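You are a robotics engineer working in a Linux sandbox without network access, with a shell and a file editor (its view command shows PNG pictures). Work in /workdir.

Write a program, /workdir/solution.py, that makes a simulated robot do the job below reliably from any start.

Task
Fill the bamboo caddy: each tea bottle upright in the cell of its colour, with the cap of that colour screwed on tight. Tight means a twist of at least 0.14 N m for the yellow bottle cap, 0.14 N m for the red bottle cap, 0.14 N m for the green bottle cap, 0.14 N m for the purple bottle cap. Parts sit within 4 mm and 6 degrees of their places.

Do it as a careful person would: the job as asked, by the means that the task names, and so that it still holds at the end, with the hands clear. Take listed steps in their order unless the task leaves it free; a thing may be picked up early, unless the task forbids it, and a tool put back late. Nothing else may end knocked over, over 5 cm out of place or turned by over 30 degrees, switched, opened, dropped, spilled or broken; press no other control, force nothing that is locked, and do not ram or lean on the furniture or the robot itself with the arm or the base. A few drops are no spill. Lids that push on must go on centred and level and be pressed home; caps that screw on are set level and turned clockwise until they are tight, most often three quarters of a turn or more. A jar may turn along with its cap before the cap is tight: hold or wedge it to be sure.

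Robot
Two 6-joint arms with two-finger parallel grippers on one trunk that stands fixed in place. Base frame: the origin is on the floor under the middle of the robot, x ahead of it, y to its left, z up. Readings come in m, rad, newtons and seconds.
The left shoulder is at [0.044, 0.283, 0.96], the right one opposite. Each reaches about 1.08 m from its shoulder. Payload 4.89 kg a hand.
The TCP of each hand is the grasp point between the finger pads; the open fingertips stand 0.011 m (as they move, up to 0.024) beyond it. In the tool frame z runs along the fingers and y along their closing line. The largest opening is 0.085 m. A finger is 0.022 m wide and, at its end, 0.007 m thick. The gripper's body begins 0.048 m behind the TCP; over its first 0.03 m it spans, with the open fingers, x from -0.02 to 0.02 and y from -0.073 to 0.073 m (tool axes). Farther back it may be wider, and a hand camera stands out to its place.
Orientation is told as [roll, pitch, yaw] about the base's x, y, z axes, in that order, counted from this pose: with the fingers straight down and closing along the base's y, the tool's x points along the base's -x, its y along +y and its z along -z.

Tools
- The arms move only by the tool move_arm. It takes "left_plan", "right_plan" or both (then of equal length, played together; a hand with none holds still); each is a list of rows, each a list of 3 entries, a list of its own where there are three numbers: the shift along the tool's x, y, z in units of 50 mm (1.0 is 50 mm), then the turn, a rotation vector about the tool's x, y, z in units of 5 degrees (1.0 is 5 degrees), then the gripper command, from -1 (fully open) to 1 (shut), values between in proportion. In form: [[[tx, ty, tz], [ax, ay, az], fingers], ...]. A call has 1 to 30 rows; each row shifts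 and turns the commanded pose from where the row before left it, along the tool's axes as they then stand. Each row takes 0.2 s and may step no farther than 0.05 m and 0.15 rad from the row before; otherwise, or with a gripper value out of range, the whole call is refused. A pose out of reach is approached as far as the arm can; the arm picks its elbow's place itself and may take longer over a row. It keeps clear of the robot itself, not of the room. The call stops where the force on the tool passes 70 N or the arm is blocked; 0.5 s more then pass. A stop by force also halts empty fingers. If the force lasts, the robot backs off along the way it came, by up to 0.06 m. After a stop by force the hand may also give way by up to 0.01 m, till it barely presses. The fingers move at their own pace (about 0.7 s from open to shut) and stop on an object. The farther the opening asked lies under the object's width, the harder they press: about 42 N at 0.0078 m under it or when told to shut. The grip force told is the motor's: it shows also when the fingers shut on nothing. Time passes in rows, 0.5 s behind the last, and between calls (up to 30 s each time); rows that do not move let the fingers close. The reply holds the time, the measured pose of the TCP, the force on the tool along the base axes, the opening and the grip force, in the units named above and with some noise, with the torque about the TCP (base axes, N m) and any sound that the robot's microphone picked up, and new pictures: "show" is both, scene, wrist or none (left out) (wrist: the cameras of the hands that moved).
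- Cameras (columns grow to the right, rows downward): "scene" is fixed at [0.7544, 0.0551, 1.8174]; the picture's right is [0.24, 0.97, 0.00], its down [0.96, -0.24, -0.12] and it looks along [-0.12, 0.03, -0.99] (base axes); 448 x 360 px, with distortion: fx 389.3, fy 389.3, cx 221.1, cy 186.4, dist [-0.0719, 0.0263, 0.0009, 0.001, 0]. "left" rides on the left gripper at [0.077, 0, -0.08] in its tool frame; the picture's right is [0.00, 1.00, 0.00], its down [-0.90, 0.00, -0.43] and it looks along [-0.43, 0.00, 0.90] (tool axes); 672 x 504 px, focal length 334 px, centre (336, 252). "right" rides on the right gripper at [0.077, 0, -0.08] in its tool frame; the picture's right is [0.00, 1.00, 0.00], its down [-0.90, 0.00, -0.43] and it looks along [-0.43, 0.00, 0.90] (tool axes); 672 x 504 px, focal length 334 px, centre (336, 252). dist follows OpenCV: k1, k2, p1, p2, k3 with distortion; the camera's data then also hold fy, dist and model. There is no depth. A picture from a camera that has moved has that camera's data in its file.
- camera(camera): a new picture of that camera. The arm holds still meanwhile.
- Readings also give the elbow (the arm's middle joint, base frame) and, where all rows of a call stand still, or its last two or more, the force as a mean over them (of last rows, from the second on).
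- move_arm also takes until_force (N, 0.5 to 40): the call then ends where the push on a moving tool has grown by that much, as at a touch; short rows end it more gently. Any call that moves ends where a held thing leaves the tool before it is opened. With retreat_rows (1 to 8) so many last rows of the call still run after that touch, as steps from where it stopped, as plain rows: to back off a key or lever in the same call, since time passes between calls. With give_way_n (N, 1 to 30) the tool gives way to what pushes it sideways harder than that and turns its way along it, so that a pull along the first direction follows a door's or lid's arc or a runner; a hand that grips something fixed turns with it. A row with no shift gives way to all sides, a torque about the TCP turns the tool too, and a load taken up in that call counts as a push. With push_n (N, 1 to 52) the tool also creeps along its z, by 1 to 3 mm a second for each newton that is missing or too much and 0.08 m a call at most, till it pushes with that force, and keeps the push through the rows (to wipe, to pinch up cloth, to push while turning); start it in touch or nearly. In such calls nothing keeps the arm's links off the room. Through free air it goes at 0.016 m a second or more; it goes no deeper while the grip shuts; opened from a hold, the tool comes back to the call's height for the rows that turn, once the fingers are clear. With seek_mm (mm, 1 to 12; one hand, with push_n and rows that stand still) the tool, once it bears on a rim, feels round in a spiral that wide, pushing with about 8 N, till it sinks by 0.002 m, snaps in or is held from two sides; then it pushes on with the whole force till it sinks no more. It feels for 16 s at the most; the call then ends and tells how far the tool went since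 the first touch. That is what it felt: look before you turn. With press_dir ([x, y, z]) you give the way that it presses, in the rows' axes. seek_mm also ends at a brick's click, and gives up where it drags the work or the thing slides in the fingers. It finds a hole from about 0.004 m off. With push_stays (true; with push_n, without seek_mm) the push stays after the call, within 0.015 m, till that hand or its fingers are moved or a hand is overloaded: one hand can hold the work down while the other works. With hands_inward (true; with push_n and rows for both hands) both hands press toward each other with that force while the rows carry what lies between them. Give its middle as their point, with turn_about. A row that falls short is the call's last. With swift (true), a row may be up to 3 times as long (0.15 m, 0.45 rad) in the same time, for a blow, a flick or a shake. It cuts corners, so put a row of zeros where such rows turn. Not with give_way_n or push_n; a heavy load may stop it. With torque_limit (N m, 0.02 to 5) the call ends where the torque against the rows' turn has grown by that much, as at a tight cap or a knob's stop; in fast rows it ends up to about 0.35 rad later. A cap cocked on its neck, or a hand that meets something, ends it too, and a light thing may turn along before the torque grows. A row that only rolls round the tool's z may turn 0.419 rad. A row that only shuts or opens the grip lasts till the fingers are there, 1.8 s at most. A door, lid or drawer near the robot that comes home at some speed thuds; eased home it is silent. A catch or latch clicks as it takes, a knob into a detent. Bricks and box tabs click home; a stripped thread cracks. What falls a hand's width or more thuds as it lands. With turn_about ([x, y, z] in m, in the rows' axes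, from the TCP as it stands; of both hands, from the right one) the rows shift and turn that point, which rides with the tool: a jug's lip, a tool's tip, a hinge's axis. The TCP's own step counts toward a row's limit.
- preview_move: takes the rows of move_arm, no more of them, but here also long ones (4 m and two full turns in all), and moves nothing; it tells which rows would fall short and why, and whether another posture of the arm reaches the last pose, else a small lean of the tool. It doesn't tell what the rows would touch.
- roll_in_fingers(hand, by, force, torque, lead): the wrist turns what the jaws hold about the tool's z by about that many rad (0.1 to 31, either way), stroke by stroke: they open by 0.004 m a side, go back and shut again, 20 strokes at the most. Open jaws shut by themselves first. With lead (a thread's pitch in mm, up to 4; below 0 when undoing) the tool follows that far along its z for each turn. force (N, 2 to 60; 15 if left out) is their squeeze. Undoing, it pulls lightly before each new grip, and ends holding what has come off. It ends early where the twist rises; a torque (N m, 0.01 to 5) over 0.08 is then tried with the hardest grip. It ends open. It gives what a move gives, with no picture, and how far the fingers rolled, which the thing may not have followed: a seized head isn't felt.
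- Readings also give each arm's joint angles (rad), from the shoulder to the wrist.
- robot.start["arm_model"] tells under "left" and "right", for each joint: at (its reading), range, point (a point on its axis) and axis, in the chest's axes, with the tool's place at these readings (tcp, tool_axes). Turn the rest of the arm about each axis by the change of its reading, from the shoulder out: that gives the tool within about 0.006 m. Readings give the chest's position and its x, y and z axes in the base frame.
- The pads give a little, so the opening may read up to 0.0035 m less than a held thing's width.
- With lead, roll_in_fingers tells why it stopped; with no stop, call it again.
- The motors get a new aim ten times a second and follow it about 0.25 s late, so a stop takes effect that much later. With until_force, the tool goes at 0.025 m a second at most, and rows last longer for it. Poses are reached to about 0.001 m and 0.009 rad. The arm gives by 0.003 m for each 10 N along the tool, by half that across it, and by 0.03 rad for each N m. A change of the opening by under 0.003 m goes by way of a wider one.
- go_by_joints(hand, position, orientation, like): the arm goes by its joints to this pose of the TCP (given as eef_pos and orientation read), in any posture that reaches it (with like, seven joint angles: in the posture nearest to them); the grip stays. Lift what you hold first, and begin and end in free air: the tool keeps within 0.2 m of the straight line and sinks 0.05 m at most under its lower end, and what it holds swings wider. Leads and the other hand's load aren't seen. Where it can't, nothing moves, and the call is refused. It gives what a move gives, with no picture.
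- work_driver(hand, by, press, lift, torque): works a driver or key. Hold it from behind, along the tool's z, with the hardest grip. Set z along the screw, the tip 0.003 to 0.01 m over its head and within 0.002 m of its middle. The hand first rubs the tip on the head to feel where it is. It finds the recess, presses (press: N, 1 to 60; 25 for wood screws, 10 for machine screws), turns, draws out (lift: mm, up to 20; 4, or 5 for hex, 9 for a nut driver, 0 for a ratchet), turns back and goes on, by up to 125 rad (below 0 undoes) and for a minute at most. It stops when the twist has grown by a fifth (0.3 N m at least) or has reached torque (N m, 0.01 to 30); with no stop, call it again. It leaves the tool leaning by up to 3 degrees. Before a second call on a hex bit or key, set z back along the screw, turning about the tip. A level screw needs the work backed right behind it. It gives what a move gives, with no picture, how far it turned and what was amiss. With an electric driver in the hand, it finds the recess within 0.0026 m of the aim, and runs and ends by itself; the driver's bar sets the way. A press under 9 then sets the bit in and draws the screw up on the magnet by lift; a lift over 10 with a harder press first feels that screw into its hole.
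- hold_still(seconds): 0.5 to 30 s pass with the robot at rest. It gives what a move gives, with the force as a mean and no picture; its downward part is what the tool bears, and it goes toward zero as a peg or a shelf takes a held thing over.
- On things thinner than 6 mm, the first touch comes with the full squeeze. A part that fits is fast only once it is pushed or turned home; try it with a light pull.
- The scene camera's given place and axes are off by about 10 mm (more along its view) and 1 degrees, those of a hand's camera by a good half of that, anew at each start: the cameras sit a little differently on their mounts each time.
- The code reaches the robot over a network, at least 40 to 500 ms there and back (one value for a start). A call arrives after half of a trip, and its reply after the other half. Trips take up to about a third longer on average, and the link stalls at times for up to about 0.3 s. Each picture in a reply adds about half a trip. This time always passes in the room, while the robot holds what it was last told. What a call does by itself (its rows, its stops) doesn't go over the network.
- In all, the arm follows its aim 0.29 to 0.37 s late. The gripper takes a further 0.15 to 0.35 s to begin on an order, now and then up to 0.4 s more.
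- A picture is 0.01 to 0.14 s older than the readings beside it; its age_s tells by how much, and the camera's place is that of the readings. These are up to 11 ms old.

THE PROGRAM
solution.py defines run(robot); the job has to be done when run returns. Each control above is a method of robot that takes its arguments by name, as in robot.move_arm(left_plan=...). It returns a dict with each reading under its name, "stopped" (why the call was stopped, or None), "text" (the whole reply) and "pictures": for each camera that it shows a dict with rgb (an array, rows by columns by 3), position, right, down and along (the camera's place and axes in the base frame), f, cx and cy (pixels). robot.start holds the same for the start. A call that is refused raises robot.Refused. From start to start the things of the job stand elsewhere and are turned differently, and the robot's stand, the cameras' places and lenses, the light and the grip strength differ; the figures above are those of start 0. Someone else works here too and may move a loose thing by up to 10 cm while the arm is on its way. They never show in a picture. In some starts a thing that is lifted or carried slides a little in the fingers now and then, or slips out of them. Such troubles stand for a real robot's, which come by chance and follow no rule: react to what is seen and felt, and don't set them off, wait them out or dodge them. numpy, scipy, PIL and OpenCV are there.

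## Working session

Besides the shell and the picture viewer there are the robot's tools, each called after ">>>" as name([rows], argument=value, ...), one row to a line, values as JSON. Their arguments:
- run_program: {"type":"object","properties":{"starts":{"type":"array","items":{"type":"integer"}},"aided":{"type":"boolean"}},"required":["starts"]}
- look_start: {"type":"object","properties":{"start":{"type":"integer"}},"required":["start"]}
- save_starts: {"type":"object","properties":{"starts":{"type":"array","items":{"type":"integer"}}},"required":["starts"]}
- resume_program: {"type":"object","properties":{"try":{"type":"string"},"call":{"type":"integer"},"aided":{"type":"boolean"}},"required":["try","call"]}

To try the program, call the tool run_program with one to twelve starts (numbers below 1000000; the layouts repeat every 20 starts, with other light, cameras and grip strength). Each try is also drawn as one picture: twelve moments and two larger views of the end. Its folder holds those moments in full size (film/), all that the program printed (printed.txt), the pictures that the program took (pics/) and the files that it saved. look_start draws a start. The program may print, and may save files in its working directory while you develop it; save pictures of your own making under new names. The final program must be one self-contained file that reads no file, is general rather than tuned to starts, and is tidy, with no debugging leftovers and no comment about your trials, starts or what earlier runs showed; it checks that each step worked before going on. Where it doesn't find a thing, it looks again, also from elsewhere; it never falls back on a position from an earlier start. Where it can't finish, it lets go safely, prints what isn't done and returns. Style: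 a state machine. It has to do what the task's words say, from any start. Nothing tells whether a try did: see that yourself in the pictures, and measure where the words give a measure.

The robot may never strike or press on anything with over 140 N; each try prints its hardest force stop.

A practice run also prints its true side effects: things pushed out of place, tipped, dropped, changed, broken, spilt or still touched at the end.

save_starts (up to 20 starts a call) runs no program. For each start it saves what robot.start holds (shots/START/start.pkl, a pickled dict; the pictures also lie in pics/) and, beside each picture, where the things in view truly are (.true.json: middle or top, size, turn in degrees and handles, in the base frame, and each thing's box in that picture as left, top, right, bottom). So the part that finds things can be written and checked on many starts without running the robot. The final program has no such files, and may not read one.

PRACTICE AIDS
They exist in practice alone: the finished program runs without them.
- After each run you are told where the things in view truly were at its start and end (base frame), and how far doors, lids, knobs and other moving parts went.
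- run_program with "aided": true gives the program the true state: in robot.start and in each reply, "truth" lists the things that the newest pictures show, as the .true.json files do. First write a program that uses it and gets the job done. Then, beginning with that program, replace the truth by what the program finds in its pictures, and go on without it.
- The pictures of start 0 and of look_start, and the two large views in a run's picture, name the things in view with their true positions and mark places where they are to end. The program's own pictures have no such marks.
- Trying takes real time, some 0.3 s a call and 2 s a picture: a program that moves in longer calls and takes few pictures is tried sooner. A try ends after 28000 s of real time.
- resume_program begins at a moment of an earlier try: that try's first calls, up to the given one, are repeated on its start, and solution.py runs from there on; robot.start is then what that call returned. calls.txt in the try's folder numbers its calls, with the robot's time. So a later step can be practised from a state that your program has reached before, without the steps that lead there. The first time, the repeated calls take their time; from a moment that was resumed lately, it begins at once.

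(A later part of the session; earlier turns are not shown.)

>>> run_program(starts=[22,23,25,26,33,35,36,39], aided=true)

```text
start 22: the program ran to its end; ended at 542 s after 216 calls; force stops 0; side effects: none; picture: runs/012_start22/film.png
truly, at the start (base frame, m): bamboo bottle caddy middle [0.825, 0.063, 0.826], turned -89.0 degrees; chrysanthemum tea bottle middle [0.815, 0.345, 0.872], turned 119.0 degrees; hawthorn tea bottle middle [0.711, 0.381, 0.872], turned -70.0 degrees; mint tea bottle middle [0.716, 0.31, 0.872], turned -72.0 degrees; mulberry tea bottle middle [0.799, 0.418, 0.872], turned -80.0 degrees; yellow bottle cap middle [0.714, -0.14, 0.818], turned 130.0 degrees; red bottle cap middle [0.819, -0.21, 0.817], turned -134.0 degrees; green bottle cap middle [0.783, -0.138, 0.817], turned -18.0 degrees; purple bottle cap middle [0.732, -0.216, 0.817], turned -89.0 degrees; bottle board middle [0.763, 0.364, 0.805], turned -76.0 degrees
truly, at the end (base frame, m): bamboo bottle caddy middle [0.825, 0.063, 0.826], turned -89.0 degrees; chrysanthemum tea bottle middle [0.824, 0.165, 0.874], turned 88.0 degrees; hawthorn tea bottle middle [0.825, 0.097, 0.874], turned 177.0 degrees; mint tea bottle middle [0.825, 0.029, 0.874], turned -93.0 degrees; mulberry tea bottle middle [0.826, -0.039, 0.874], turned -2.0 degrees; yellow bottle cap middle [0.824, 0.165, 0.933], turned -176.0 degrees; red bottle cap middle [0.825, 0.097, 0.933], turned -77.0 degrees; green bottle cap middle [0.825, 0.029, 0.933], turned 27.0 degrees; purple bottle cap middle [0.826, -0.039, 0.933], turned -26.0 degrees
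truly, parts that move: kitchen scale tare button slides from 0 (shut) to 2 (open) mm: -0 at the start, -0 to -0 on the way, -0 at the end; kettle switch turns from 0 (shut) to 14 (open) degrees: 0 at the start, 0 to 0 on the way, 0 at the end; kettle lid turns from 0 (shut) to 82 (open) degrees: -0 at the start, -0 to -0 on the way, -0 at the end

start 23: the program ran to its end; ended at 405 s after 158 calls; force stops 0; side effects: none; picture: runs/012_start23/film.png
truly, at the start (base frame, m): bamboo bottle caddy middle [0.729, 0.025, 0.826], turned -88.0 degrees; chrysanthemum tea bottle middle [0.773, 0.26, 0.872], turned -82.0 degrees; hawthorn tea bottle middle [0.661, 0.342, 0.872], turned -172.0 degrees; mint tea bottle middle [0.683, 0.245, 0.873], turned -139.0 degrees; mulberry tea bottle middle [0.767, 0.345, 0.872], turned -90.0 degrees; yellow bottle cap middle [0.62, -0.167, 0.819], turned -72.0 degrees; red bottle cap middle [0.697, -0.257, 0.817], turned -87.0 degrees; green bottle cap middle [0.693, -0.182, 0.817], turned -87.0 degrees; purple bottle cap middle [0.621, -0.261, 0.817], turned -87.0 degrees; bottle board middle [0.722, 0.299, 0.805], turned -86.0 degrees; cap board middle [0.657, -0.221, 0.805], turned -87.0 degrees; rock sugar tub middle [0.95, 0.19, 0.835], turned -87.0 degrees
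truly, at the end (base frame, m): bamboo bottle caddy middle [0.728, 0.025, 0.826], turned -88.0 degrees; chrysanthemum tea bottle middle [0.725, 0.127, 0.874], turned -91.0 degrees; hawthorn tea bottle middle [0.727, 0.059, 0.874], turned 89.0 degrees; mint tea bottle middle [0.729, -0.009, 0.874], turned 89.0 degrees; mulberry tea bottle middle [0.731, -0.077, 0.874], turned 179.0 degrees; yellow bottle cap middle [0.725, 0.127, 0.933], turned -2.0 degrees; red bottle cap middle [0.727, 0.059, 0.932], turned -14.0 degrees; green bottle cap middle [0.729, -0.009, 0.933], turned -19.0 degrees; purple bottle cap middle [0.731, -0.077, 0.932], turned -23.0 degrees; cap board middle [0.657, -0.221, 0.805], turned -87.0 degrees; bottle board middle [0.722, 0.299, 0.805], turned -86.0 degrees
truly, parts that move: kitchen scale tare button slides from 0 (shut) to 2 (open) mm: -0 at the start, -0 to -0 on the way, -0 at the end; kettle switch turns from 0 (shut) to 14 (open) degrees: 0 at the start, 0 to 0 on the way, 0 at the end

start 25: the program ran to its end; ended at 446 s after 163 calls; force stops 0; side effects: none; picture: runs/012_start25/film.png
truly, at the start (base frame, m): bamboo bottle caddy middle [0.744, 0.076, 0.826], turned -48.0 degrees; chrysanthemum tea bottle middle [0.789, 0.292, 0.874], turned -12.0 degrees; hawthorn tea bottle middle [0.708, 0.412, 0.872], turned -105.0 degrees; mint tea bottle middle [0.691, 0.328, 0.872], turned -97.0 degrees; mulberry tea bottle middle [0.802, 0.393, 0.872], turned -105.0 degrees; yellow bottle cap middle [0.701, -0.12, 0.818], turned 151.0 degrees; red bottle cap middle [0.759, -0.207, 0.817], turned -44.0 degrees; green bottle cap middle [0.766, -0.134, 0.817], turned -89.0 degrees; purple bottle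 cap middle [0.692, -0.212, 0.817], turned -89.0 degrees; cap board middle [0.729, -0.173, 0.805], turned -89.0 degrees; bottle board middle [0.746, 0.36, 0.805], turned -101.0 degrees; kitchen scale tare button middle [0.914, -0.22, 0.819], slid to -0.0 (shut 0.0, open 0.002)
truly, at the end (base frame, m): bamboo bottle caddy middle [0.743, 0.076, 0.826], turned -48.0 degrees; chrysanthemum tea bottle middle [0.675, 0.151, 0.874], turned -51.0 degrees; hawthorn tea bottle middle [0.721, 0.101, 0.874], turned 129.0 degrees; mint tea bottle middle [0.766, 0.051, 0.874], turned -141.0 degrees; mulberry tea bottle middle [0.812, 0.0, 0.874], turned -141.0 degrees; yellow bottle cap middle [0.675, 0.151, 0.933], turned -137.0 degrees; red bottle cap middle [0.721, 0.101, 0.933], turned 31.0 degrees; green bottle cap middle [0.766, 0.051, 0.933], turned -24.0 degrees; purple bottle cap middle [0.812, 0.0, 0.933], turned -21.0 degrees; bottle board middle [0.746, 0.36, 0.805], turned -101.0 degrees
truly, parts that move: kitchen scale tare button slides from 0 (shut) to 2 (open) mm: -0 at the start, -0 to -0 on the way, -0 at the end; kettle switch turns from 0 (shut) to 14 (open) degrees: 0 at the start, 0 to 0 on the way, 0 at the end; kettle lid turns from 0 (shut) to 82 (open) degrees: -0 at the start, -0 to -0 on the way, -0 at the end
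FAILED lost at lift 91.1 {'name': 'mulberry tea bottle', 'centre': [0.812, 0.389, 0.872], 'yaw': -105.0, 'tilt': 0, 'foot_top_z': [0.808, 0.936]}

start 26: the program ran to its end; ended at 473 s after 178 calls; force stops 0; side effects: none; picture: runs/012_start26/film.png
truly, at the start (base frame, m): bamboo bottle caddy middle [0.772, 0.065, 0.826], turned -72.0 degrees; chrysanthemum tea bottle middle [0.836, 0.303, 0.872], turned 14.0 degrees; hawthorn tea bottle middle [0.752, 0.361, 0.872], turned -81.0 degrees; mint tea bottle middle [0.772, 0.277, 0.872], turned -73.0 degrees; mulberry tea bottle middle [0.821, 0.384, 0.873], turned -31.0 degrees; yellow bottle cap middle [0.674, -0.137, 0.817], turned -87.0 degrees; red bottle cap middle [0.77, -0.223, 0.819], turned 90.0 degrees; green bottle cap middle [0.75, -0.134, 0.817], turned -87.0 degrees; purple bottle cap middle [0.688, -0.194, 0.817], turned 82.0 degrees; bottle board middle [0.809, 0.33, 0.805], turned -77.0 degrees; cap board middle [0.714, -0.173, 0.805], turned -87.0 degrees
truly, at the end (base frame, m): bamboo bottle caddy middle [0.773, 0.065, 0.826], turned -72.0 degrees; chrysanthemum tea bottle middle [0.741, 0.162, 0.874], turned -75.0 degrees; hawthorn tea bottle middle [0.762, 0.097, 0.874], turned -165.0 degrees; mint tea bottle middle [0.783, 0.033, 0.874], turned -75.0 degrees; mulberry tea bottle middle [0.804, -0.032, 0.874], turned -75.0 degrees; yellow bottle cap middle [0.741, 0.162, 0.932], turned 26.0 degrees; red bottle cap middle [0.762, 0.097, 0.933], turned 164.0 degrees; green bottle cap middle [0.783, 0.033, 0.933], turned -24.0 degrees; purple bottle cap middle [0.804, -0.032, 0.933], turned 143.0 degrees
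truly, parts that move: kitchen scale tare button slides from 0 (shut) to 2 (open) mm: -0 at the start, -0 to -0 on the way, -0 at the end; kettle switch turns from 0 (shut) to 14 (open) degrees: 0 at the start, 0 to 0 on the way, 0 at the end

start 33: the program ran to its end; ended at 525 s after 199 calls; force stops 0; side effects: none; picture: runs/012_start33/film.png
truly, at the start (base frame, m): bamboo bottle caddy middle [0.801, -0.026, 0.826], turned -94.0 degrees; chrysanthemum tea bottle middle [0.816, 0.211, 0.872], turned -122.0 degrees; hawthorn tea bottle middle [0.774, 0.31, 0.872], turned -11.0 degrees; mint tea bottle middle [0.721, 0.244, 0.872], turned -117.0 degrees; mulberry tea bottle middle [0.848, 0.268, 0.872], turned -125.0 degrees; yellow bottle cap middle [0.704, -0.243, 0.817], turned -81.0 degrees; red bottle cap middle [0.791, -0.306, 0.817], turned -81.0 degrees; green bottle cap middle [0.779, -0.231, 0.817], turned -81.0 degrees; purple bottle cap middle [0.706, -0.333, 0.819], turned 23.0 degrees; bottle board middle [0.785, 0.256, 0.805], turned -121.0 degrees; cap board middle [0.747, -0.274, 0.805], turned -81.0 degrees
truly, at the end (base frame, m): bamboo bottle caddy middle [0.802, -0.026, 0.826], turned -95.0 degrees; chrysanthemum tea bottle middle [0.81, 0.076, 0.874], turned 83.0 degrees; hawthorn tea bottle middle [0.805, 0.008, 0.874], turned -97.0 degrees; mint tea bottle middle [0.799, -0.06, 0.874], turned -97.0 degrees; mulberry tea bottle middle [0.794, -0.128, 0.874], turned -8.0 degrees; yellow bottle cap middle [0.81, 0.076, 0.933], turned -28.0 degrees; red bottle cap middle [0.805, 0.008, 0.933], turned -6.0 degrees; green bottle cap middle [0.799, -0.06, 0.933], turned -14.0 degrees; purple bottle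 cap middle [0.794, -0.128, 0.933], turned 92.0 degrees
truly, parts that move: kitchen scale tare button slides from 0 (shut) to 2 (open) mm: -0 at the start, -0 to -0 on the way, -0 at the end; kettle switch turns from 0 (shut) to 14 (open) degrees: 0 at the start, 0 to 0 on the way, 0 at the end; kettle lid turns from 0 (shut) to 82 (open) degrees: -0 at the start, -0 to -0 on the way, -0 at the end
   MOVED yellow bottle cap [0.704, -0.243, 0.817] -81.0 -> [0.733, -0.25, 0.817] -83.0 0

start 35: the program ran to its end; ended at 417 s after 168 calls; force stops 0; side effects: none; picture: runs/012_start35/film.png
truly, at the start (base frame, m): bamboo bottle caddy middle [0.688, 0.014, 0.826], turned 65.0 degrees; chrysanthemum tea bottle middle [0.784, 0.27, 0.872], turned -74.0 degrees; hawthorn tea bottle middle [0.672, 0.333, 0.872], turned -82.0 degrees; mint tea bottle middle [0.675, 0.261, 0.872], turned 87.0 degrees; mulberry tea bottle middle [0.778, 0.346, 0.872], turned 111.0 degrees; yellow bottle cap middle [0.668, -0.192, 0.817], turned -86.0 degrees; red bottle cap middle [0.749, -0.262, 0.817], turned -86.0 degrees; green bottle cap middle [0.733, -0.189, 0.817], turned -113.0 degrees; purple bottle cap middle [0.673, -0.267, 0.817], turned -86.0 degrees; cap board middle [0.708, -0.227, 0.805], turned -86.0 degrees; bottle board middle [0.728, 0.302, 0.805], turned -78.0 degrees; kitchen scale tare button middle [0.864, -0.27, 0.819], slid to -0.0 (shut 0.0, open 0.002)
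truly, at the end (base frame, m): bamboo bottle caddy middle [0.688, 0.014, 0.826], turned 65.0 degrees; chrysanthemum tea bottle middle [0.645, -0.079, 0.874], turned -117.0 degrees; hawthorn tea bottle middle [0.674, -0.017, 0.874], turned -118.0 degrees; mint tea bottle middle [0.702, 0.045, 0.874], turned 153.0 degrees; mulberry tea bottle middle [0.731, 0.107, 0.874], turned 152.0 degrees; yellow bottle cap middle [0.645, -0.079, 0.933], turned -50.0 degrees; red bottle cap middle [0.674, -0.017, 0.932], turned -17.0 degrees; green bottle cap middle [0.702, 0.045, 0.933], turned -40.0 degrees; purple bottle cap middle [0.731, 0.107, 0.933], turned -8.0 degrees; bottle board middle [0.728, 0.302, 0.805], turned -78.0 degrees
truly, parts that move: kitchen scale tare button slides from 0 (shut) to 2 (open) mm: -0 at the start, -0 to -0 on the way, -0 at the end; kettle switch turns from 0 (shut) to 14 (open) degrees: 0 at the start, 0 to 0 on the way, 0 at the end; kettle lid turns from 0 (shut) to 82 (open) degrees: -0 at the start, -0 to -0 on the way, -0 at the end
   MOVED yellow bottle cap [0.668, -0.192, 0.817] -86.0 -> [0.689, -0.214, 0.817] -86.0 0

start 36: the program ran to its end; ended at 473 s after 184 calls; force stops 0; side effects: none; picture: runs/012_start36/film.png
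truly, at the start (base frame, m): bamboo bottle caddy middle [0.709, 0.105, 0.826], turned -85.0 degrees; chrysanthemum tea bottle middle [0.718, 0.328, 0.872], turned -86.0 degrees; hawthorn tea bottle middle [0.6, 0.407, 0.874], turned -102.0 degrees; mint tea bottle middle [0.603, 0.322, 0.874], turned 133.0 degrees; mulberry tea bottle middle [0.734, 0.423, 0.873], turned 171.0 degrees; yellow bottle cap middle [0.576, -0.099, 0.817], turned -94.0 degrees; red bottle cap middle [0.647, -0.18, 0.817], turned -94.0 degrees; green bottle cap middle [0.667, -0.09, 0.819], turned -5.0 degrees; purple bottle cap middle [0.57, -0.157, 0.817], turned 67.0 degrees; bottle board middle [0.67, 0.371, 0.805], turned -90.0 degrees; cap board middle [0.611, -0.139, 0.805], turned -94.0 degrees
truly, at the end (base frame, m): bamboo bottle caddy middle [0.709, 0.104, 0.826], turned -85.0 degrees; chrysanthemum tea bottle middle [0.7, 0.206, 0.874], turned -177.0 degrees; hawthorn tea bottle middle [0.706, 0.138, 0.874], turned -178.0 degrees; mint tea bottle middle [0.712, 0.071, 0.874], turned 2.0 degrees; mulberry tea bottle middle [0.719, 0.003, 0.874], turned 92.0 degrees; yellow bottle cap middle [0.7, 0.206, 0.932], turned -73.0 degrees; red bottle cap middle [0.706, 0.138, 0.933], turned -23.0 degrees; green bottle cap middle [0.712, 0.071, 0.932], turned -131.0 degrees; purple bottle cap middle [0.719, 0.003, 0.933], turned 130.0 degrees; bottle board middle [0.67, 0.371, 0.805], turned -90.0 degrees
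truly, parts that move: kitchen scale tare button slides from 0 (shut) to 2 (open) mm: -0 at the start, -0 to -0 on the way, -0 at the end; kettle switch turns from 0 (shut) to 14 (open) degrees: 0 at the start, 0 to 0 on the way, 0 at the end

start 39: the program ran to its end; ended at 552 s after 203 calls; force stops 0; side effects: none; picture: runs/012_start39/film.png
truly, at the start (base frame, m): bamboo bottle caddy middle [0.832, 0.086, 0.826], turned -88.0 degrees; chrysanthemum tea bottle middle [0.807, 0.283, 0.873], turned -149.0 degrees; hawthorn tea bottle middle [0.743, 0.385, 0.872], turned -100.0 degrees; mint tea bottle middle [0.72, 0.292, 0.873], turned 57.0 degrees; mulberry tea bottle middle [0.822, 0.356, 0.872], turned 93.0 degrees; yellow bottle cap middle [0.785, -0.127, 0.817], turned -81.0 degrees; red bottle cap middle [0.866, -0.207, 0.818], turned -56.0 degrees; green bottle cap middle [0.87, -0.099, 0.819], turned 116.0 degrees; purple bottle cap middle [0.797, -0.202, 0.817], turned -81.0 degrees; bottle board middle [0.786, 0.337, 0.805], turned -96.0 degrees; cap board middle [0.828, -0.159, 0.805], turned -81.0 degrees
truly, at the end (base frame, m): bamboo bottle caddy middle [0.832, 0.086, 0.826], turned -88.0 degrees; chrysanthemum tea bottle middle [0.829, 0.188, 0.874], turned 89.0 degrees; hawthorn tea bottle middle [0.831, 0.12, 0.874], turned 179.0 degrees; mint tea bottle middle [0.833, 0.052, 0.874], turned -1.0 degrees; mulberry tea bottle middle [0.835, -0.016, 0.874], turned 179.0 degrees; yellow bottle cap middle [0.829, 0.188, 0.933], turned -24.0 degrees; red bottle cap middle [0.831, 0.12, 0.933], turned 4.0 degrees; green bottle cap middle [0.833, 0.052, 0.933], turned 116.0 degrees; purple bottle cap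 middle [0.835, -0.016, 0.933], turned -24.0 degrees
truly, parts that move: kitchen scale tare button slides from 0 (shut) to 2 (open) mm: -0 at the start, -0 to -0 on the way, -0 at the end; kettle switch turns from 0 (shut) to 14 (open) degrees: 0 at the start, 0 to 0 on the way, 0 at the end
   MOVED purple bottle cap [0.797, -0.202, 0.817] -81.0 -> [0.851, -0.185, 0.817] -88.0 0
```

```bash
cd /workdir; ls runs; for r in runs/012_*; do ls -l --time-style=full-iso $r | awk '/solution.py|printed/{print substr($7,1,8)}' | paste -s; done; grep -B8 -A10 FAILED runs/012_start25/trace.txt | sed -E "s/'size': [^]]*\], //" | cut -c1-210; for r in runs/012_*; do echo $r; grep -E "depth|seek" $r/trace.txt | cut -c1-120 | paste -s;  grep -E "held" $r/trace.txt | sed -E "s/.*'name': '([a-z]{3}).*'tilt': ([0-9]*).*\} /\1 \2 /" | awk '$2>1' | uniq -w5 | paste -s; done
```

```text
002_start1
003_start0
004_start0
005_start0
006_start0
007_start0
008_start0
009_start0
010_start0
011_start21
011_start30
012_start22
012_start23
012_start25
012_start26
012_start33
012_start35
012_start36
012_start39
18:40:26	18:40:25
18:40:29	18:40:28
18:42:53	18:40:29
18:39:43	18:39:42
18:46:55	18:39:43
18:44:24	18:39:43
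18:40:30	18:40:29
18:54:50	18:39:43
  76.3 l hover      [0.8032 0.3936 0.971 ] -0.26 e [ 1.2  0.6 -0. ] [ 0.3  0.  -0. ] F [-0.5, 0.1, 0.0] [0.02, 0.0, -0.01] 0.0657 0.1 
  77.5 l settle     [0.8023 0.393  0.9709] -0.26 e [ 0.3  0.  -0.1] [-0.3  0.1  0. ] F [0.4, 0.1, -0.4] [-0.02, 0.0, -0.01] 0.0657 0.0 
  81.3 l down       [0.8015 0.3924 0.8978] -0.26 e [-0.5 -0.6  0.8] [-0.2  0.   0. ] F [-0.3, 0.5, -0.1] [-0.01, -0.04, 0.0] 0.0657 0.1 
  83.2 l close      [0.8013 0.3928 0.898 ] -0.26 e [-0.5  0.   0.7] [-0.2 -0.1  0. ] F [0.9, 0.1, 0.2] [-0.01, 0.02, 0.01] 0.048 27.1 
  85.3 l lifted     [0.8027 0.3928 1.0189] -0.26 e [  0.7  -0.2 -21.1] [ 0.   0.1 -0. ] F [1.0, 0.5, -0.2] [0.01, 0.04, 0.0] 0.0003 22.2 stopped in row 8 (left hand): the held thing left the tool; the comman
   held {'name': 'mulberry tea bottle', 'centre': [0.812, 0.389, 0.872], 'yaw': -105.0, 'tilt': 0, 'foot_top_z': [0.808, 0.936]} [-0.0103 -0.0013  0.1469]
  87.5 l lost       [0.8015 0.3926 1.1001] -0.26 e [-1.2 -0.2  0.1] [ 0.1 -0.3  0. ] F [-0.7, -1.2, -0.5] [-0.01, -0.02, 0.03] 0.0853 0.1 
  91.1 l park       [0.4507 0.4191 1.1287] 0.0 e [ 0.7 -0.9 -1.3] [ 0.1 -0.3  0.1] F [0.0, -0.1, 0.3] [0.0, 0.02, 0.0] 0.0853 0.0 
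FAILED lost at lift 91.1 {'name': 'mulberry tea bottle', 'centre': [0.812, 0.389, 0.872], 'yaw': -105.0, 'tilt': 0, 'foot_top_z': [0.808, 0.936]}
   pick mulberry tea bottle {'name': 'mulberry tea bottle', 'centre': [0.812, 0.389, 0.872], 'yaw': -105.0, 'tilt': 0, 'foot_top_z': [0.808, 0.936]} clear 0.021
  95.8 l see        [0.861  0.3759 1.0395] -0.26 e [ 0.7 -0.2 -0.5] [-0.1  0.2  0.1] F [0.0, 0.1, -0.3] [0.0, 0.01, -0.01] 0.0666 0.1 
  97.8 l hover      [0.8114 0.389  0.9711] -0.26 e [-0.6  0.   0.1] [-0.1  0.2  0.1] F [-0.2, -0.6, -0.6] [-0.02, 0.02, 0.02] 0.0666 0.0 
 101.8 l down       [0.812  0.3883 0.8972] -0.26 e [ 0.  -0.7  0.2] [-0.1  0.2  0.1] F [-1.1, -0.3, -0.7] [0.01, 0.01, 0.0] 0.0666 0.2 
 103.9 l close      [0.8109 0.3882 0.897 ] -0.26 e [-1.1 -0.5 -0.1] [-0.2 -0.1  0.1] F [0.6, -0.2, 0.3] [-0.02, -0.02, 0.01] 0.048 26.8 
 106.6 l lifted     [0.8121 0.389  1.0402] -0.26 e [0.1 0.  0.2] [-0.  -0.1  0. ] F [0.4, 1.0, -2.0] [-0.01, -0.01, 0.0] 0.048 26.7 
   held {'name': 'mulberry tea bottle', 'centre': [0.812, 0.389, 1.015], 'yaw': -105.0, 'tilt': 1, 'foot_top_z': [0.951, 1.08]} [ 0.0001 -0.      0.0252]
   stretch {'left': 0.7901020734018255, 'right': 0.7902890257884607}
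 110.4 l carry      [ 0.7847 -0.0213  1.0394] -0.84 e [-2.   0.6 -0.6] [ 0.2 -0.1 -0.3] F [0.1, 0.5, -2.4] [-0.02, -0.02, 0.0] 0.048 26.2 
   held {'name': 'mulberry tea bottle', 'centre': [0.785, -0.021, 1.015], 'yaw': -138.0, 'tilt': 1, 'foot_top_z': [0.95, 1.079]} [-0.      0.0004  0.0244]
runs/012_start22
   depth 0.0085	   depth 0.0087	   depth 0.0086	   depth 0.0088
yel 5 [ 0.0003 -0.0001  0.0189]
runs/012_start23
  96.0 l seek       [ 0.7303 -0.0088  0.9016] -1.53 e [  0.1  -0.2 -35.9] [-0.2 -0.   0.1] F [0.1, 0.9, 0.4] [-0.02, 0.0	   depth 0.0078	   depth 0.0082	   depth 0.0087	   depth 0.0082
min 4 [-0.0006 -0.0007  0.0269]	  96.0 l seek       [ 0.7303 -0.0088  0.9016] -1.53 e [  0.1  -0.2 -35.9] [-0.2 -0.   0.1] F [0.1, 0.9, 0.4] [-0.02, 0.0, 0.0] 0.0484 33.0 stopped in row 3 (left hand): it sank and bears again, or is held from	stopped in row 3 (left hand): it sank and bears again, or is held from two sides; the commanded pose is now the measured one	yel 2 [0.0008 0.0004 0.0157]
runs/012_start25
   depth 0.0076	   depth 0.0089	   depth 0.0087	   depth 0.0088
chr 4 [-0.0006 -0.001   0.0267]	  85.3 l lifted     [0.8027 0.3928 1.0189] -0.26 e [  0.7  -0.2 -21.1] [ 0.   0.1 -0. ] F [1.0, 0.5, -0.2] [0.01, 0.04, 0.0] 0.0003 22.2 stopped in row 8 (left hand): the held thing left the tool; the comman	yel 4 [-0.0003  0.0001  0.0165]
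runs/012_start26
   depth 0.0087	   depth 0.0086	   depth 0.0088	   depth 0.009
mul 3 [0.0002 0.0008 0.0279]	red 5 [-0.0006 -0.0006  0.0173]
runs/012_start33
 231.5 l seek       [0.8018 0.0063 0.8998] -1.66 e [ -2.6  -0.3 -35.3] [ 0.4 -1.8 -0.8] F [1.3, -0.9, -1.6] [0.03, -0.07	   depth 0.0087	   depth 0.0081	   depth 0.008	   depth 0.0083
 231.5 l seek       [0.8018 0.0063 0.8998] -1.66 e [ -2.6  -0.3 -35.3] [ 0.4 -1.8 -0.8] F [1.3, -0.9, -1.6] [0.03, -0.07, 0.03] 0.0482 43.1 stopped in row 3 (left hand): it sank and bears again, or is held from	stopped in row 3 (left hand): it sank and bears again, or is held from two sides; the commanded pose is now the measured one
runs/012_start35
   depth 0.0083	   depth 0.008	   depth 0.0082	   depth 0.008

runs/012_start36
  95.0 l seek       [0.7185 0.0042 0.9028] -1.48 e [  0.7   0.4 -36.3] [1.3 0.2 0.6] F [-0.2, -1.1, -1.6] [0.03, 0.03, -	 159.9 l seek       [0.7069 0.137  0.9029] -1.48 e [  0.8  -0.6 -36. ] [-0.7  0.4  0.1] F [0.2, -0.3, -1.6] [-0.06, 0.02	   depth 0.0081	   depth 0.0081	   depth 0.0074	   depth 0.0082
mul 4 [ 0.0003 -0.0001  0.0284]	  95.0 l seek       [0.7185 0.0042 0.9028] -1.48 e [  0.7   0.4 -36.3] [1.3 0.2 0.6] F [-0.2, -1.1, -1.6] [0.03, 0.03, -0.04] 0.0478 25.0 stopped in row 3 (left hand): it sank and bears again, or is held from	stopped in row 3 (left hand): it sank and bears again, or is held from two sides; the commanded pose is now the measured one	min 4 [-0.0015  0.0005  0.0269]	min 3 [-0.0008  0.0003  0.0275]	haw 5 [-0.0001  0.0001  0.0281]	 159.9 l seek       [0.7069 0.137  0.9029] -1.48 e [  0.8  -0.6 -36. ] [-0.7  0.4  0.1] F [0.2, -0.3, -1.6] [-0.06, 0.02, 0.0] 0.0479 24.5 stopped in row 3 (left hand): it sank and bears again, or is held from	stopped in row 3 (left hand): it sank and bears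 again, or is held from two sides; the commanded pose is now the measured one	gre 7 [-0.0001 -0.0003  0.0162]
runs/012_start39
   depth 0.0082	   depth 0.0079	   depth 0.009	   depth 0.0083
chr 3 [-0.0002 -0.0006  0.0269]	chr 2 [-0.0007 -0.0003  0.0302]	min 2 [-0.0005 -0.0008  0.0271]	red 5 [-0.0001  0.      0.0178]	gre 6 [-0.0002  0.      0.018 ]
```

```bash
cd /workdir && ls && ls dev runs && wc -l dev/*.py && cat dev/aided.py
```

```text
dev
pics
runs
shots
solution.py
start0
dev:
aided.py
base.py
crop.py
e1.py
e2.py
e3.py
e4.py
e5.py
e6.py
e7.py
mont.py
reach.py
rect.py
sheet.py
sheet0.png
sheet1.png
v.png

runs:
002_start1
003_start0
004_start0
005_start0
006_start0
007_start0
008_start0
009_start0
010_start0
011_start21
011_start30
012_start22
012_start23
012_start25
012_start26
012_start33
012_start35
012_start36
012_start39
  254 dev/aided.py
   46 dev/base.py
   12 dev/crop.py
   27 dev/e1.py
   25 dev/e2.py
   22 dev/e3.py
   22 dev/e4.py
   14 dev/e5.py
   15 dev/e6.py
   16 dev/e7.py
   10 dev/mont.py
   12 dev/reach.py
   21 dev/rect.py
   16 dev/sheet.py
  512 total
import math, pickle
import numpy as np
from scipy.spatial.transform import Rotation as Rot
import builtins
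TRACE = open('trace.txt', 'w')
def print(*a):
    t = ' '.join(map(str, a)); TRACE.write(t+'\n'); TRACE.flush()
    if 'MOVED' in t or 'FAILED' in t: builtins.print(t[:200])
R0 = np.diag([-1.0, 1.0, -1.0])
TEA = dict(yellow='chrysanthemum', red='hawthorn', green='mint', purple='mulberry')
BASE = dict(left=np.array([0.06, 0.42]), right=np.array([0.06, -0.42]))
def wrap(a, p=2*math.pi): return (a+p/2) % p-p/2
def unit(a): return np.array([math.cos(a), math.sin(a), 0.0])
def frame(yaw, tilt=(0, 0)):
    return Rot.from_rotvec([tilt[0], tilt[1], 0]).as_matrix() @ Rot.from_euler('z', yaw).as_matrix() @ R0
def split(R, near):
    a = np.cross([0, 0, -1.0], R[:, 2]); s = np.linalg.norm(a)
    tilt = a[:2]*(math.atan2(s, -R[2, 2])/s if s > 1e-9 else 0)
    F = Rot.from_rotvec([-tilt[0], -tilt[1], 0]).as_matrix() @ R
    return near+wrap(math.atan2(-F[1, 0], -F[0, 0])-near), tilt
def stretch(h, p, yaw=0, tilt=(0, 0)):
    R = frame(yaw, tilt); W = np.array(p)-0.242*R[:, 2]-[*BASE[h], 0.96]
    r = math.hypot(W[0], W[1]); az = math.atan2(W[1], W[0])+(1 if h == 'left' else -1)*math.asin(0.1333/r)
    n = unit(az+math.pi/2); a = np.cross(R[:, 2], n); a /= np.linalg.norm(a)
    V = W-0.0997*a
    return math.hypot(V@unit(az), V[2]), az
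def grip(w): return float(np.clip(1-2*w/0.085, -1, 1))
def tip(w): return math.sqrt(0.057**2-(w/2-0.005)**2)-0.0322
def shell(w):
    e = tip(w); P = []
    for s in (-1, 1):
        for dz, dy, dx in ((0, 0.007, 0.011), (-0.019, 0.010, 0.011), (-0.0375, 0.017, 0.014), (-0.045, 0.024, 0.02), (-0.054, 0.031, 0.02)):
            for x in (-dx, 0, dx): P += [[x, s*(w/2+dy), e+dz], [x, s*w/2, e+dz]]
    for a in np.arange(12)*math.pi/6:
        P += [[0.04*math.cos(a), 0.04*math.sin(a), -0.075], [0.077+0.03*math.cos(a), 0.035*math.sin(a), -0.06]]
    return np.array(P)
def clearance(P, obs):
    best = 1.0
    for c, yaw, hx, hy, r, top in obs:
        d = P-[c[0], c[1], 0]; u = np.abs(d@unit(yaw))-hx; v = np.abs(d@unit(yaw+math.pi/2))-hy
        s = np.hypot(np.maximum(u, 0), np.maximum(v, 0))+np.minimum(np.maximum(u, v), 0)-r
        best = min(best, np.maximum(s, P[:, 2]-top).min())
    return best
class Arm:
    def __init__(s, job, h):
        s.job = job; s.h = h; s.g = -1.0; s.yaw = 0.0; s.rebase()
    def read(s):
        r = s.job.r; R = Rot.from_euler('xyz', r[s.h+'_orientation']).as_matrix()@R0
        p = np.array(r[s.h+'_eef_pos']); q = r[s.h+'_joint angles']
        yaw, tilt = split(R, (q[6]-q[0]) if s.h == 'left' else (q[0]-q[6]))
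        return p, yaw, tilt
    def rebase(s): s.p, s.yaw, s.tilt = s.read()
    def send(s, plan, **kw):
        while plan:
            k = dict(kw)
            if len(plan) > 30: k.pop('show', None)
            r = s.job.note(s.job.robot.move_arm(**{s.h+'_plan': plan[:30]}, **k)); plan = plan[30:]
            if r['stopped']: break
        return r
    def go(s, *way, yaw=None, tilt=(0, 0), w=None, step=0.04, tag='', still=0, learn=0.4, **kw):
        if w is not None: s.g = grip(w)
        a = np.r_[s.p, s.yaw, s.tilt]; plan = []; R = frame(s.yaw, s.tilt); p = s.p
        way = [np.array(q, float) for q in way] or [s.p]
        L = np.array([np.linalg.norm((q-o)[:2]) for o, q in zip([s.p]+way, way)])
        if L.sum() < 1e-6: L = np.ones(len(way))
        end = np.r_[s.yaw if yaw is None else yaw, tilt]; o0 = a[3:].copy()
        for i, q in enumerate(way):
            b = np.r_[q, o0+(end-o0)*L[:i+1].sum()/L.sum()]
            n = max(1, math.ceil(np.linalg.norm((b-a)[:3])/step), math.ceil(np.linalg.norm((b-a)[3:])/0.135))
            ts = list(np.arange(1, n+1)/n)
            if i == len(way)-1 and np.linalg.norm((b-a)[:3])/n > 0.012: ts = ts[:-1]+[1-0.4/n, 1-0.12/n, 1]
            for t in ts:
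                c = a+(b-a)*t; S = frame(c[3], c[4:])
                plan.append([list(R.T@(c[:3]-p)/0.05), list(np.degrees(Rot.from_matrix(R.T@S).as_rotvec())/5), s.g]); p, R = c[:3], S
            a = b
        s.p, s.yaw, s.tilt = a[:3], a[3], a[4:]
        r = s.send(plan+[[[0, 0, 0], [0, 0, 0], s.g]]*still, **kw)
        p, y, t = s.read()
        print(f"{r['clock']:6.1f} {s.h[0]} {tag:10s}", p, round(y, 2), 'e', ((p-s.p)*1000).round(1), np.degrees(np.r_[t-s.tilt, y-s.yaw]).round(1), 'F', r[s.h+'_contact_force'], r[s.h+'_moment'], r[s.h+'_width'], r[s.h+'_gripper_force'], (r['stopped'] or '')[:70])
        if r['stopped'] or 'push_n' in kw: s.rebase()
        else: s.p = s.p+learn*(p-s.p); s.yaw += learn*(y-s.yaw); s.tilt = s.tilt+learn*(t-s.tilt)
        if 'show' in kw: s.job.keep(s.h, tag, r)
        return r
    def look(s, *a, **k): return s.go(*a, still=1, show='wrist', **k)
    def settle(s, q, yaw, tilt=(0, 0), tol=0.0008):
        for i in range(3):
            if np.linalg.norm((s.read()[0]-q)[:2]) < tol: break
            s.go(q, yaw=yaw, tilt=tilt, step=0.004, tag='settle', learn=0.6)
class Job:
    def __init__(s, robot):
        s.robot = robot; s.T = {}; s.log = []; s.note(robot.start); s.arm = {h: Arm(s, h) for h in BASE}
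    def note(s, r):
        if 'clock' in r: s.r = r
        for t in r.get('truth') or []:
            o = s.T.get(t['name'])
            if o and 'size' in t and t['name'] != getattr(s, 'held', None) and np.linalg.norm(np.array(o['centre'])-t['centre']) > 0.004: print('   MOVED', t['name'], o['centre'], o.get('yaw'), '->', t['centre'], t.get('yaw'), t.get('tilt'))
            s.T[t['name']] = t
        return r
    def keep(s, h, tag, r):
        s.log.append(dict(hand=h, tag=tag, pic=r['pictures'][h], r={k: v for k, v in s.r.items() if k not in ('pictures', 'text', 'truth')}, truth=r.get('truth'), all=dict(s.T), held=getattr(s, 'held', None)))
    def scene(s, tag): s.keep('scene', tag, s.note(s.robot.camera(camera='scene')))
    def pos(s, n): return np.array(s.T[n]['centre'])
    def yaw(s, n): return math.radians(s.T[n]['yaw'])
    def obs(s, skip):
        o = [(s.pos('bamboo bottle caddy'), s.yaw('bamboo bottle caddy'), 0.14, 0.034, 0, 0.852)]
        for n, t in s.T.items():
            if n == skip: continue
            if n.endswith('tea bottle'): top = t['foot_top_z'][1]; o += [(s.pos(n), s.yaw(n), 0.019, 0.019, 0.005, top-0.027), (s.pos(n), 0, 0, 0, 0.019, top)]
            if n.endswith('cap'): o += [(s.pos(n), 0, 0, 0, 0.0205, t['foot_top_z'][1])]
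        return o
    def park(s, h):
        a = s.arm[h]; q = np.array([0.45, 0.42 if h == 'left' else -0.42, 1.13])
        if np.linalg.norm(a.p-q) > 0.02: a.go(s.inward(h, a.p, max(a.p[2], 1.0)), q, yaw=0.0, tag='park')
    def use(s, h):
        s.park('left' if h == 'right' else 'right'); return s.arm[h]
    def inward(s, h, p, z, d=None):
        p = np.array([p[0], p[1], z]); d = np.r_[BASE[h]-p[:2], 0] if d is None else d; d = d/np.linalg.norm(d)
        while stretch(h, p)[0] > 0.808: p = p+0.003*d
        return p
    def cell(s, c):
        n = 'bamboo bottle caddy'; return s.pos(n)+unit(s.yaw(n))*0.068*(list(TEA).index(c)-1.5)
    def calib(s, h):
        a = s.use(h); n = 'bamboo bottle caddy'; y0 = wrap(s.yaw(n)+math.pi/2, math.pi); P = s.pos(n)+[0, 0, 0.026]
        sg = 1 if h == 'left' else -1
        for dy, tilt, dist, row in ((0, (0, -0.25), 0.30, 130), (sg*1.3, (0, -0.3), 0.27, 150), (-sg*1.3, (-sg*0.3, -0.15), 0.3, 150), (0, (-sg*0.15, -0.1), 0.22, 170)):
            for k in range(20):
                R = frame(y0+dy, tilt); ang = math.radians(25.5)-math.atan((252-row)/334)
                q = P-R@(np.array([0.077, 0, -0.08])+dist*np.array([-math.sin(ang), 0, math.cos(ang)]))
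                st, az = stretch(h, q, y0+dy, tilt)
                if st < 0.80: break
                tilt = np.array(tilt)-0.04*unit(az+math.pi/2)[:2]
            q[2] = max(q[2], 0.985)
            a.look(q, yaw=y0+dy, tilt=tilt, tag='calib')
    def grasp(s, h, n):
        p = s.pos(n); top = s.T[n]['foot_top_z'][1]; az = stretch(h, p)[1]; best = None; obs = s.obs(n)
        if n.endswith('bottle'): opts = [(az+wrap(s.yaw(n)+k*math.pi/2-az), top-d, w, b) for k in range(4) for d, w, b in ((0.039, 0.066, 0.002), (0.027, 0.062, 0))]
        else: opts = [(az+k*math.pi/12, p[2]+0.0175, 0.058, 0) for k in range(-10, 11)]
        for y, z, w, b in opts:
            if abs(y-az) > 2.9: continue
            c = clearance(shell(w)@frame(y).T+[p[0], p[1], z], obs); sc = min(c, 0.008)+b-0.0005*abs(y-az)
            if best is None or sc > best[0]: best = (sc, y, z, w, c)
        return best
    def pick(s, h, n):
        a = s.use(h); s.held = None
        for k in range(4):
            p = s.pos(n); top = s.T[n]['foot_top_z'][1]; _, y, z, w, c = s.grasp(h, n); print('   pick', n, s.T[n], 'clear', round(c, 4))
            hi = 1.04 if n.endswith('bottle') else 0.99
            back = unit(y)*(0.05 if n.endswith('bottle') else 0.02)
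            a.look(s.inward(h, a.p, max(a.p[2], 0.99)), s.inward(h, p+back, hi), yaw=y, w=w, tag='see')
            if np.linalg.norm(s.pos(n)-p) > 0.004: continue
            q = np.array([p[0], p[1], top+0.035])
            a.look(s.inward(h, p, 0.975), q, step=0.03, tag='hover')
            if np.linalg.norm(s.pos(n)-p) > 0.004: a.go(s.inward(h, p, 0.99)); continue
            a.settle(q, y, tol=0.0012)
            r = a.go([p[0], p[1], z], yaw=y, step=0.005, until_force=6, tag='down')
            r = a.go(w=0, tag='close'); s.held = n
            a.look([p[0], p[1], z+0.02], s.inward(h, p, max(z+0.02, 1.04 if n.endswith('bottle') else 0.99)), step=0.025, tag='lifted'); print('   held', s.T[n], s.inhand(a))
            if s.r[h+'_width'] < 0.03: raise RuntimeError('lost at lift')
            return a
    def inhand(s, a):
        p, y, t = a.read(); return (frame(y, t).T@(s.pos(s.held)-p)).round(4)
    def relay(s, a, to):
        n = 'bamboo bottle caddy'; c = s.pos(n); u = unit(s.yaw(n)); f = unit(wrap(s.yaw(n)+math.pi/2, math.pi))
        p = min((c+u*k*0.01-f*0.105 for k in range(-8, 9)), key=lambda p: abs(p[1])+0.5*abs(p[0]-0.72))
        y = wrap(s.yaw(n)+math.pi/2, math.pi); off = s.inhand(a); bottle = s.held.endswith('bottle')
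        z = 0.8+(0.064 if bottle else 0.009)+off[2]
        a.look([p[0], p[1], a.p[2]], yaw=y, tag='relay'); print('   held', s.T[s.held], s.inhand(a))
        if s.r[a.h+'_width'] < 0.03: raise RuntimeError('lost at relay')
        a.go([p[0], p[1], z+0.012], tag='low'); a.go([p[0], p[1], z-0.008], step=0.003, until_force=4, tag='set')
        a.go(w=0.066, tag='open'); a.look([p[0], p[1], 1.0], tag='relayed'); print('   set', s.T[s.held]); n = s.held; s.held = None
        return s.pick(to, n)
    def bottle(s, c):
        n = TEA[c]+' tea bottle'; a = s.pick('left', n); cad = 'bamboo bottle caddy'
        C = s.cell(c); st = {h: stretch(h, [C[0], C[1], 0.965])[0] for h in BASE}; print('   stretch', st)
        if st['left'] > 0.803 and st['right'] < st['left']: a = s.relay(a, 'right')
        h = a.h
        for k in range(3):
            C = s.cell(c); f = unit(wrap(s.yaw(cad)+math.pi/2, math.pi)); az = stretch(h, C)[1]
            y = az+wrap(s.yaw(cad)-az, math.pi); q = s.inward(h, C, 1.04, -f)
            a.look(q, yaw=y, tag='carry'); print('   held', s.T[n], s.inhand(a))
            if np.linalg.norm(C-s.cell(c)) < 0.004: break
        if s.r[h+'_width'] < 0.04: raise RuntimeError('lost')
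        off = s.inhand(a); z = 0.852+0.064+off[2]; o = frame(y)@[off[0], 0, 0]
        q2 = np.array([C[0], C[1], z+0.008])-o
        a.look([q[0], q[1], z+0.012], q2, step=0.025, tag='overcell'); print('   held', s.T[n], s.inhand(a))
        if s.r[h+'_width'] < 0.04: raise RuntimeError('lost over cell')
        a.settle(q2, y)
        r = a.go(q2-[0, 0, 0.056], yaw=y, step=0.005, until_force=6, tag='insert')
        if a.p[2] > z-0.035:
            r = a.go(push_n=10, seek_mm=5, still=2, tag='seek'); print(r['text'][-300:])
            r = a.go([a.p[0], a.p[1], z-0.048], step=0.005, until_force=6, tag='insert2')
        a.go(w=0.066, tag='open'); a.look(s.inward(h, a.p, 0.975), s.inward(h, a.p, 1.03), step=0.025, tag='seated'); print('   seated', s.T[n], s.cell(c).round(4), s.T[cad]['yaw']); s.held = None
    def cap(s, c):
        n = c+' bottle cap'; b = TEA[c]+' tea bottle'; a = s.pick('right', n)
        C = s.pos(b); st = {h: stretch(h, [C[0], C[1], 0.97])[0] for h in BASE}; print('   stretch', st)
        if st['right'] > 0.803 and st['left'] < st['right']: a = s.relay(a, 'left')
        h = a.h
        for k in range(3):
            C = s.pos(b); az = stretch(h, C)[1]; y = az+0.8
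            a.look(s.inward(h, C, 1.02), yaw=y, tag='neck'); print('   held', s.T[n], s.inhand(a))
            if np.linalg.norm(C-s.pos(b)) < 0.004: break
        if s.r[h+'_width'] < 0.03: raise RuntimeError('lost')
        off = s.inhand(a); z = 0.938+0.009+off[2]; q = np.array([C[0], C[1], z+0.005])-frame(y)@[off[0], 0, 0]
        a.look(q, step=0.015, tag='overneck'); a.settle(q, y)
        if s.r[h+'_width'] < 0.03: raise RuntimeError('lost over neck')
        r = a.go(q-[0, 0, 0.02], yaw=y, step=0.003, until_force=4, tag='touch'); print('   depth', round(z-a.p[2], 4))
        if z-a.p[2] < 0.005:
            r = a.go(push_n=7, seek_mm=4, still=2, tag='seek'); print('   ', r['text'][-250:].split('\n')[-1], 'depth', round(z-a.p[2], 4))
        total = 0; top = a.p[2]
        for k in range(5):
            y0 = a.read()[1]; span = y0-(az-2.8); fast = min(span, max(0, 9.0-total)); nf = math.ceil(fast/0.35); ns = math.ceil((span-fast)/0.13)
            plan = [[[0, 0, 0], [0, 0, math.degrees(fast/max(nf, 1))/5], 1.0]]*nf+[[[0, 0, 0], [0, 0, math.degrees((span-fast)/max(ns, 1))/5], 1.0]]*ns
            r = a.send(plan, push_n=5, torque_limit=0.08); a.rebase(); total += y0-a.yaw
            print(f"{r['clock']:6.1f}  stroke", a.p, round(total, 2), r[h+'_contact_force'], r[h+'_moment'], (r['stopped'] or '')[:70])
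            if r['stopped']:
                for j in range(12):
                    y0 = a.yaw; r = a.send([[[0, 0, 0], [0, 0, 0.3], 1.0]]*2+[[[0, 0, 0], [0, 0, 0], 1.0]]*2, push_n=5); a.rebase(); total += y0-a.yaw
                    print('      twist', round(total, 2), r[h+'_moment'], a.p)
                    if r[h+'_moment'][2] > 0.2: break
                if r[h+'_moment'][2] > 0.2: break
            q = np.array([a.p[0], a.p[1], a.p[2]])
            a.go(w=0.056, tag='open'); a.p = a.p-[0, 0, 0.0015]
            back = az+2.8-a.yaw; nb = math.ceil(back/0.41)
            a.send([[[0, 0, -0.0015/0.05], [0, 0, 0], a.g]]+[[[0, 0, 0], [0, 0, -math.degrees(back/nb)/5], a.g]]*nb); a.rebase(); print('      back', a.p)
            a.go(w=0, tilt=a.tilt, tag='regrip')
        a.go(w=0.056, tilt=a.tilt, tag='open'); a.look(s.inward(h, a.p, 0.975), s.inward(h, a.p, 1.02), step=0.02, tag='capped'); s.held = None
        print('   capped', s.T[n], s.T[b], s.T['bamboo bottle caddy'])
    def guard(s, f, c, n):
        for k in range(2):
            try: return f(c)
            except RuntimeError as e:
                s.held = None
                for a in s.arm.values():
                    if a.p[0] > 0.5: a.look(s.inward(a.h, a.p, 1.1), w=0.085, tag='lost')
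                s.park('left'); s.park('right'); s.scene('lost'); print('FAILED', e, s.r['clock'], {k: v for k, v in s.T[n].items() if k != 'size'})
                if s.T[n]['tilt'] > 12 or s.T[n]['centre'][2] < 0.79: break
        s.bad.add(c)
    def run(s):
        s.bad = set()
        s.park('left'); s.park('right'); s.scene('parked')
        s.calib('right'); s.calib('left')
        todo = list(TEA)
        while todo:
            c = max(todo, key=lambda c: s.grasp('left', TEA[c]+' tea bottle')[0]); todo.remove(c); s.guard(s.bottle, c, TEA[c]+' tea bottle')
        s.park('left'); s.park('right'); s.scene('bottles in')
        for c in TEA:
            if c not in s.bad: s.guard(s.cap, c, c+' bottle cap')
        s.park('left'); s.park('right'); s.scene('end')
def run(robot):
    j = Job(robot)
    try: j.run()
    except RuntimeError as e:
        print('FAILED', e); j.park('left'); j.park('right'); j.scene('failed')
    finally: pickle.dump(j.log, open('log.pkl', 'wb'))
```

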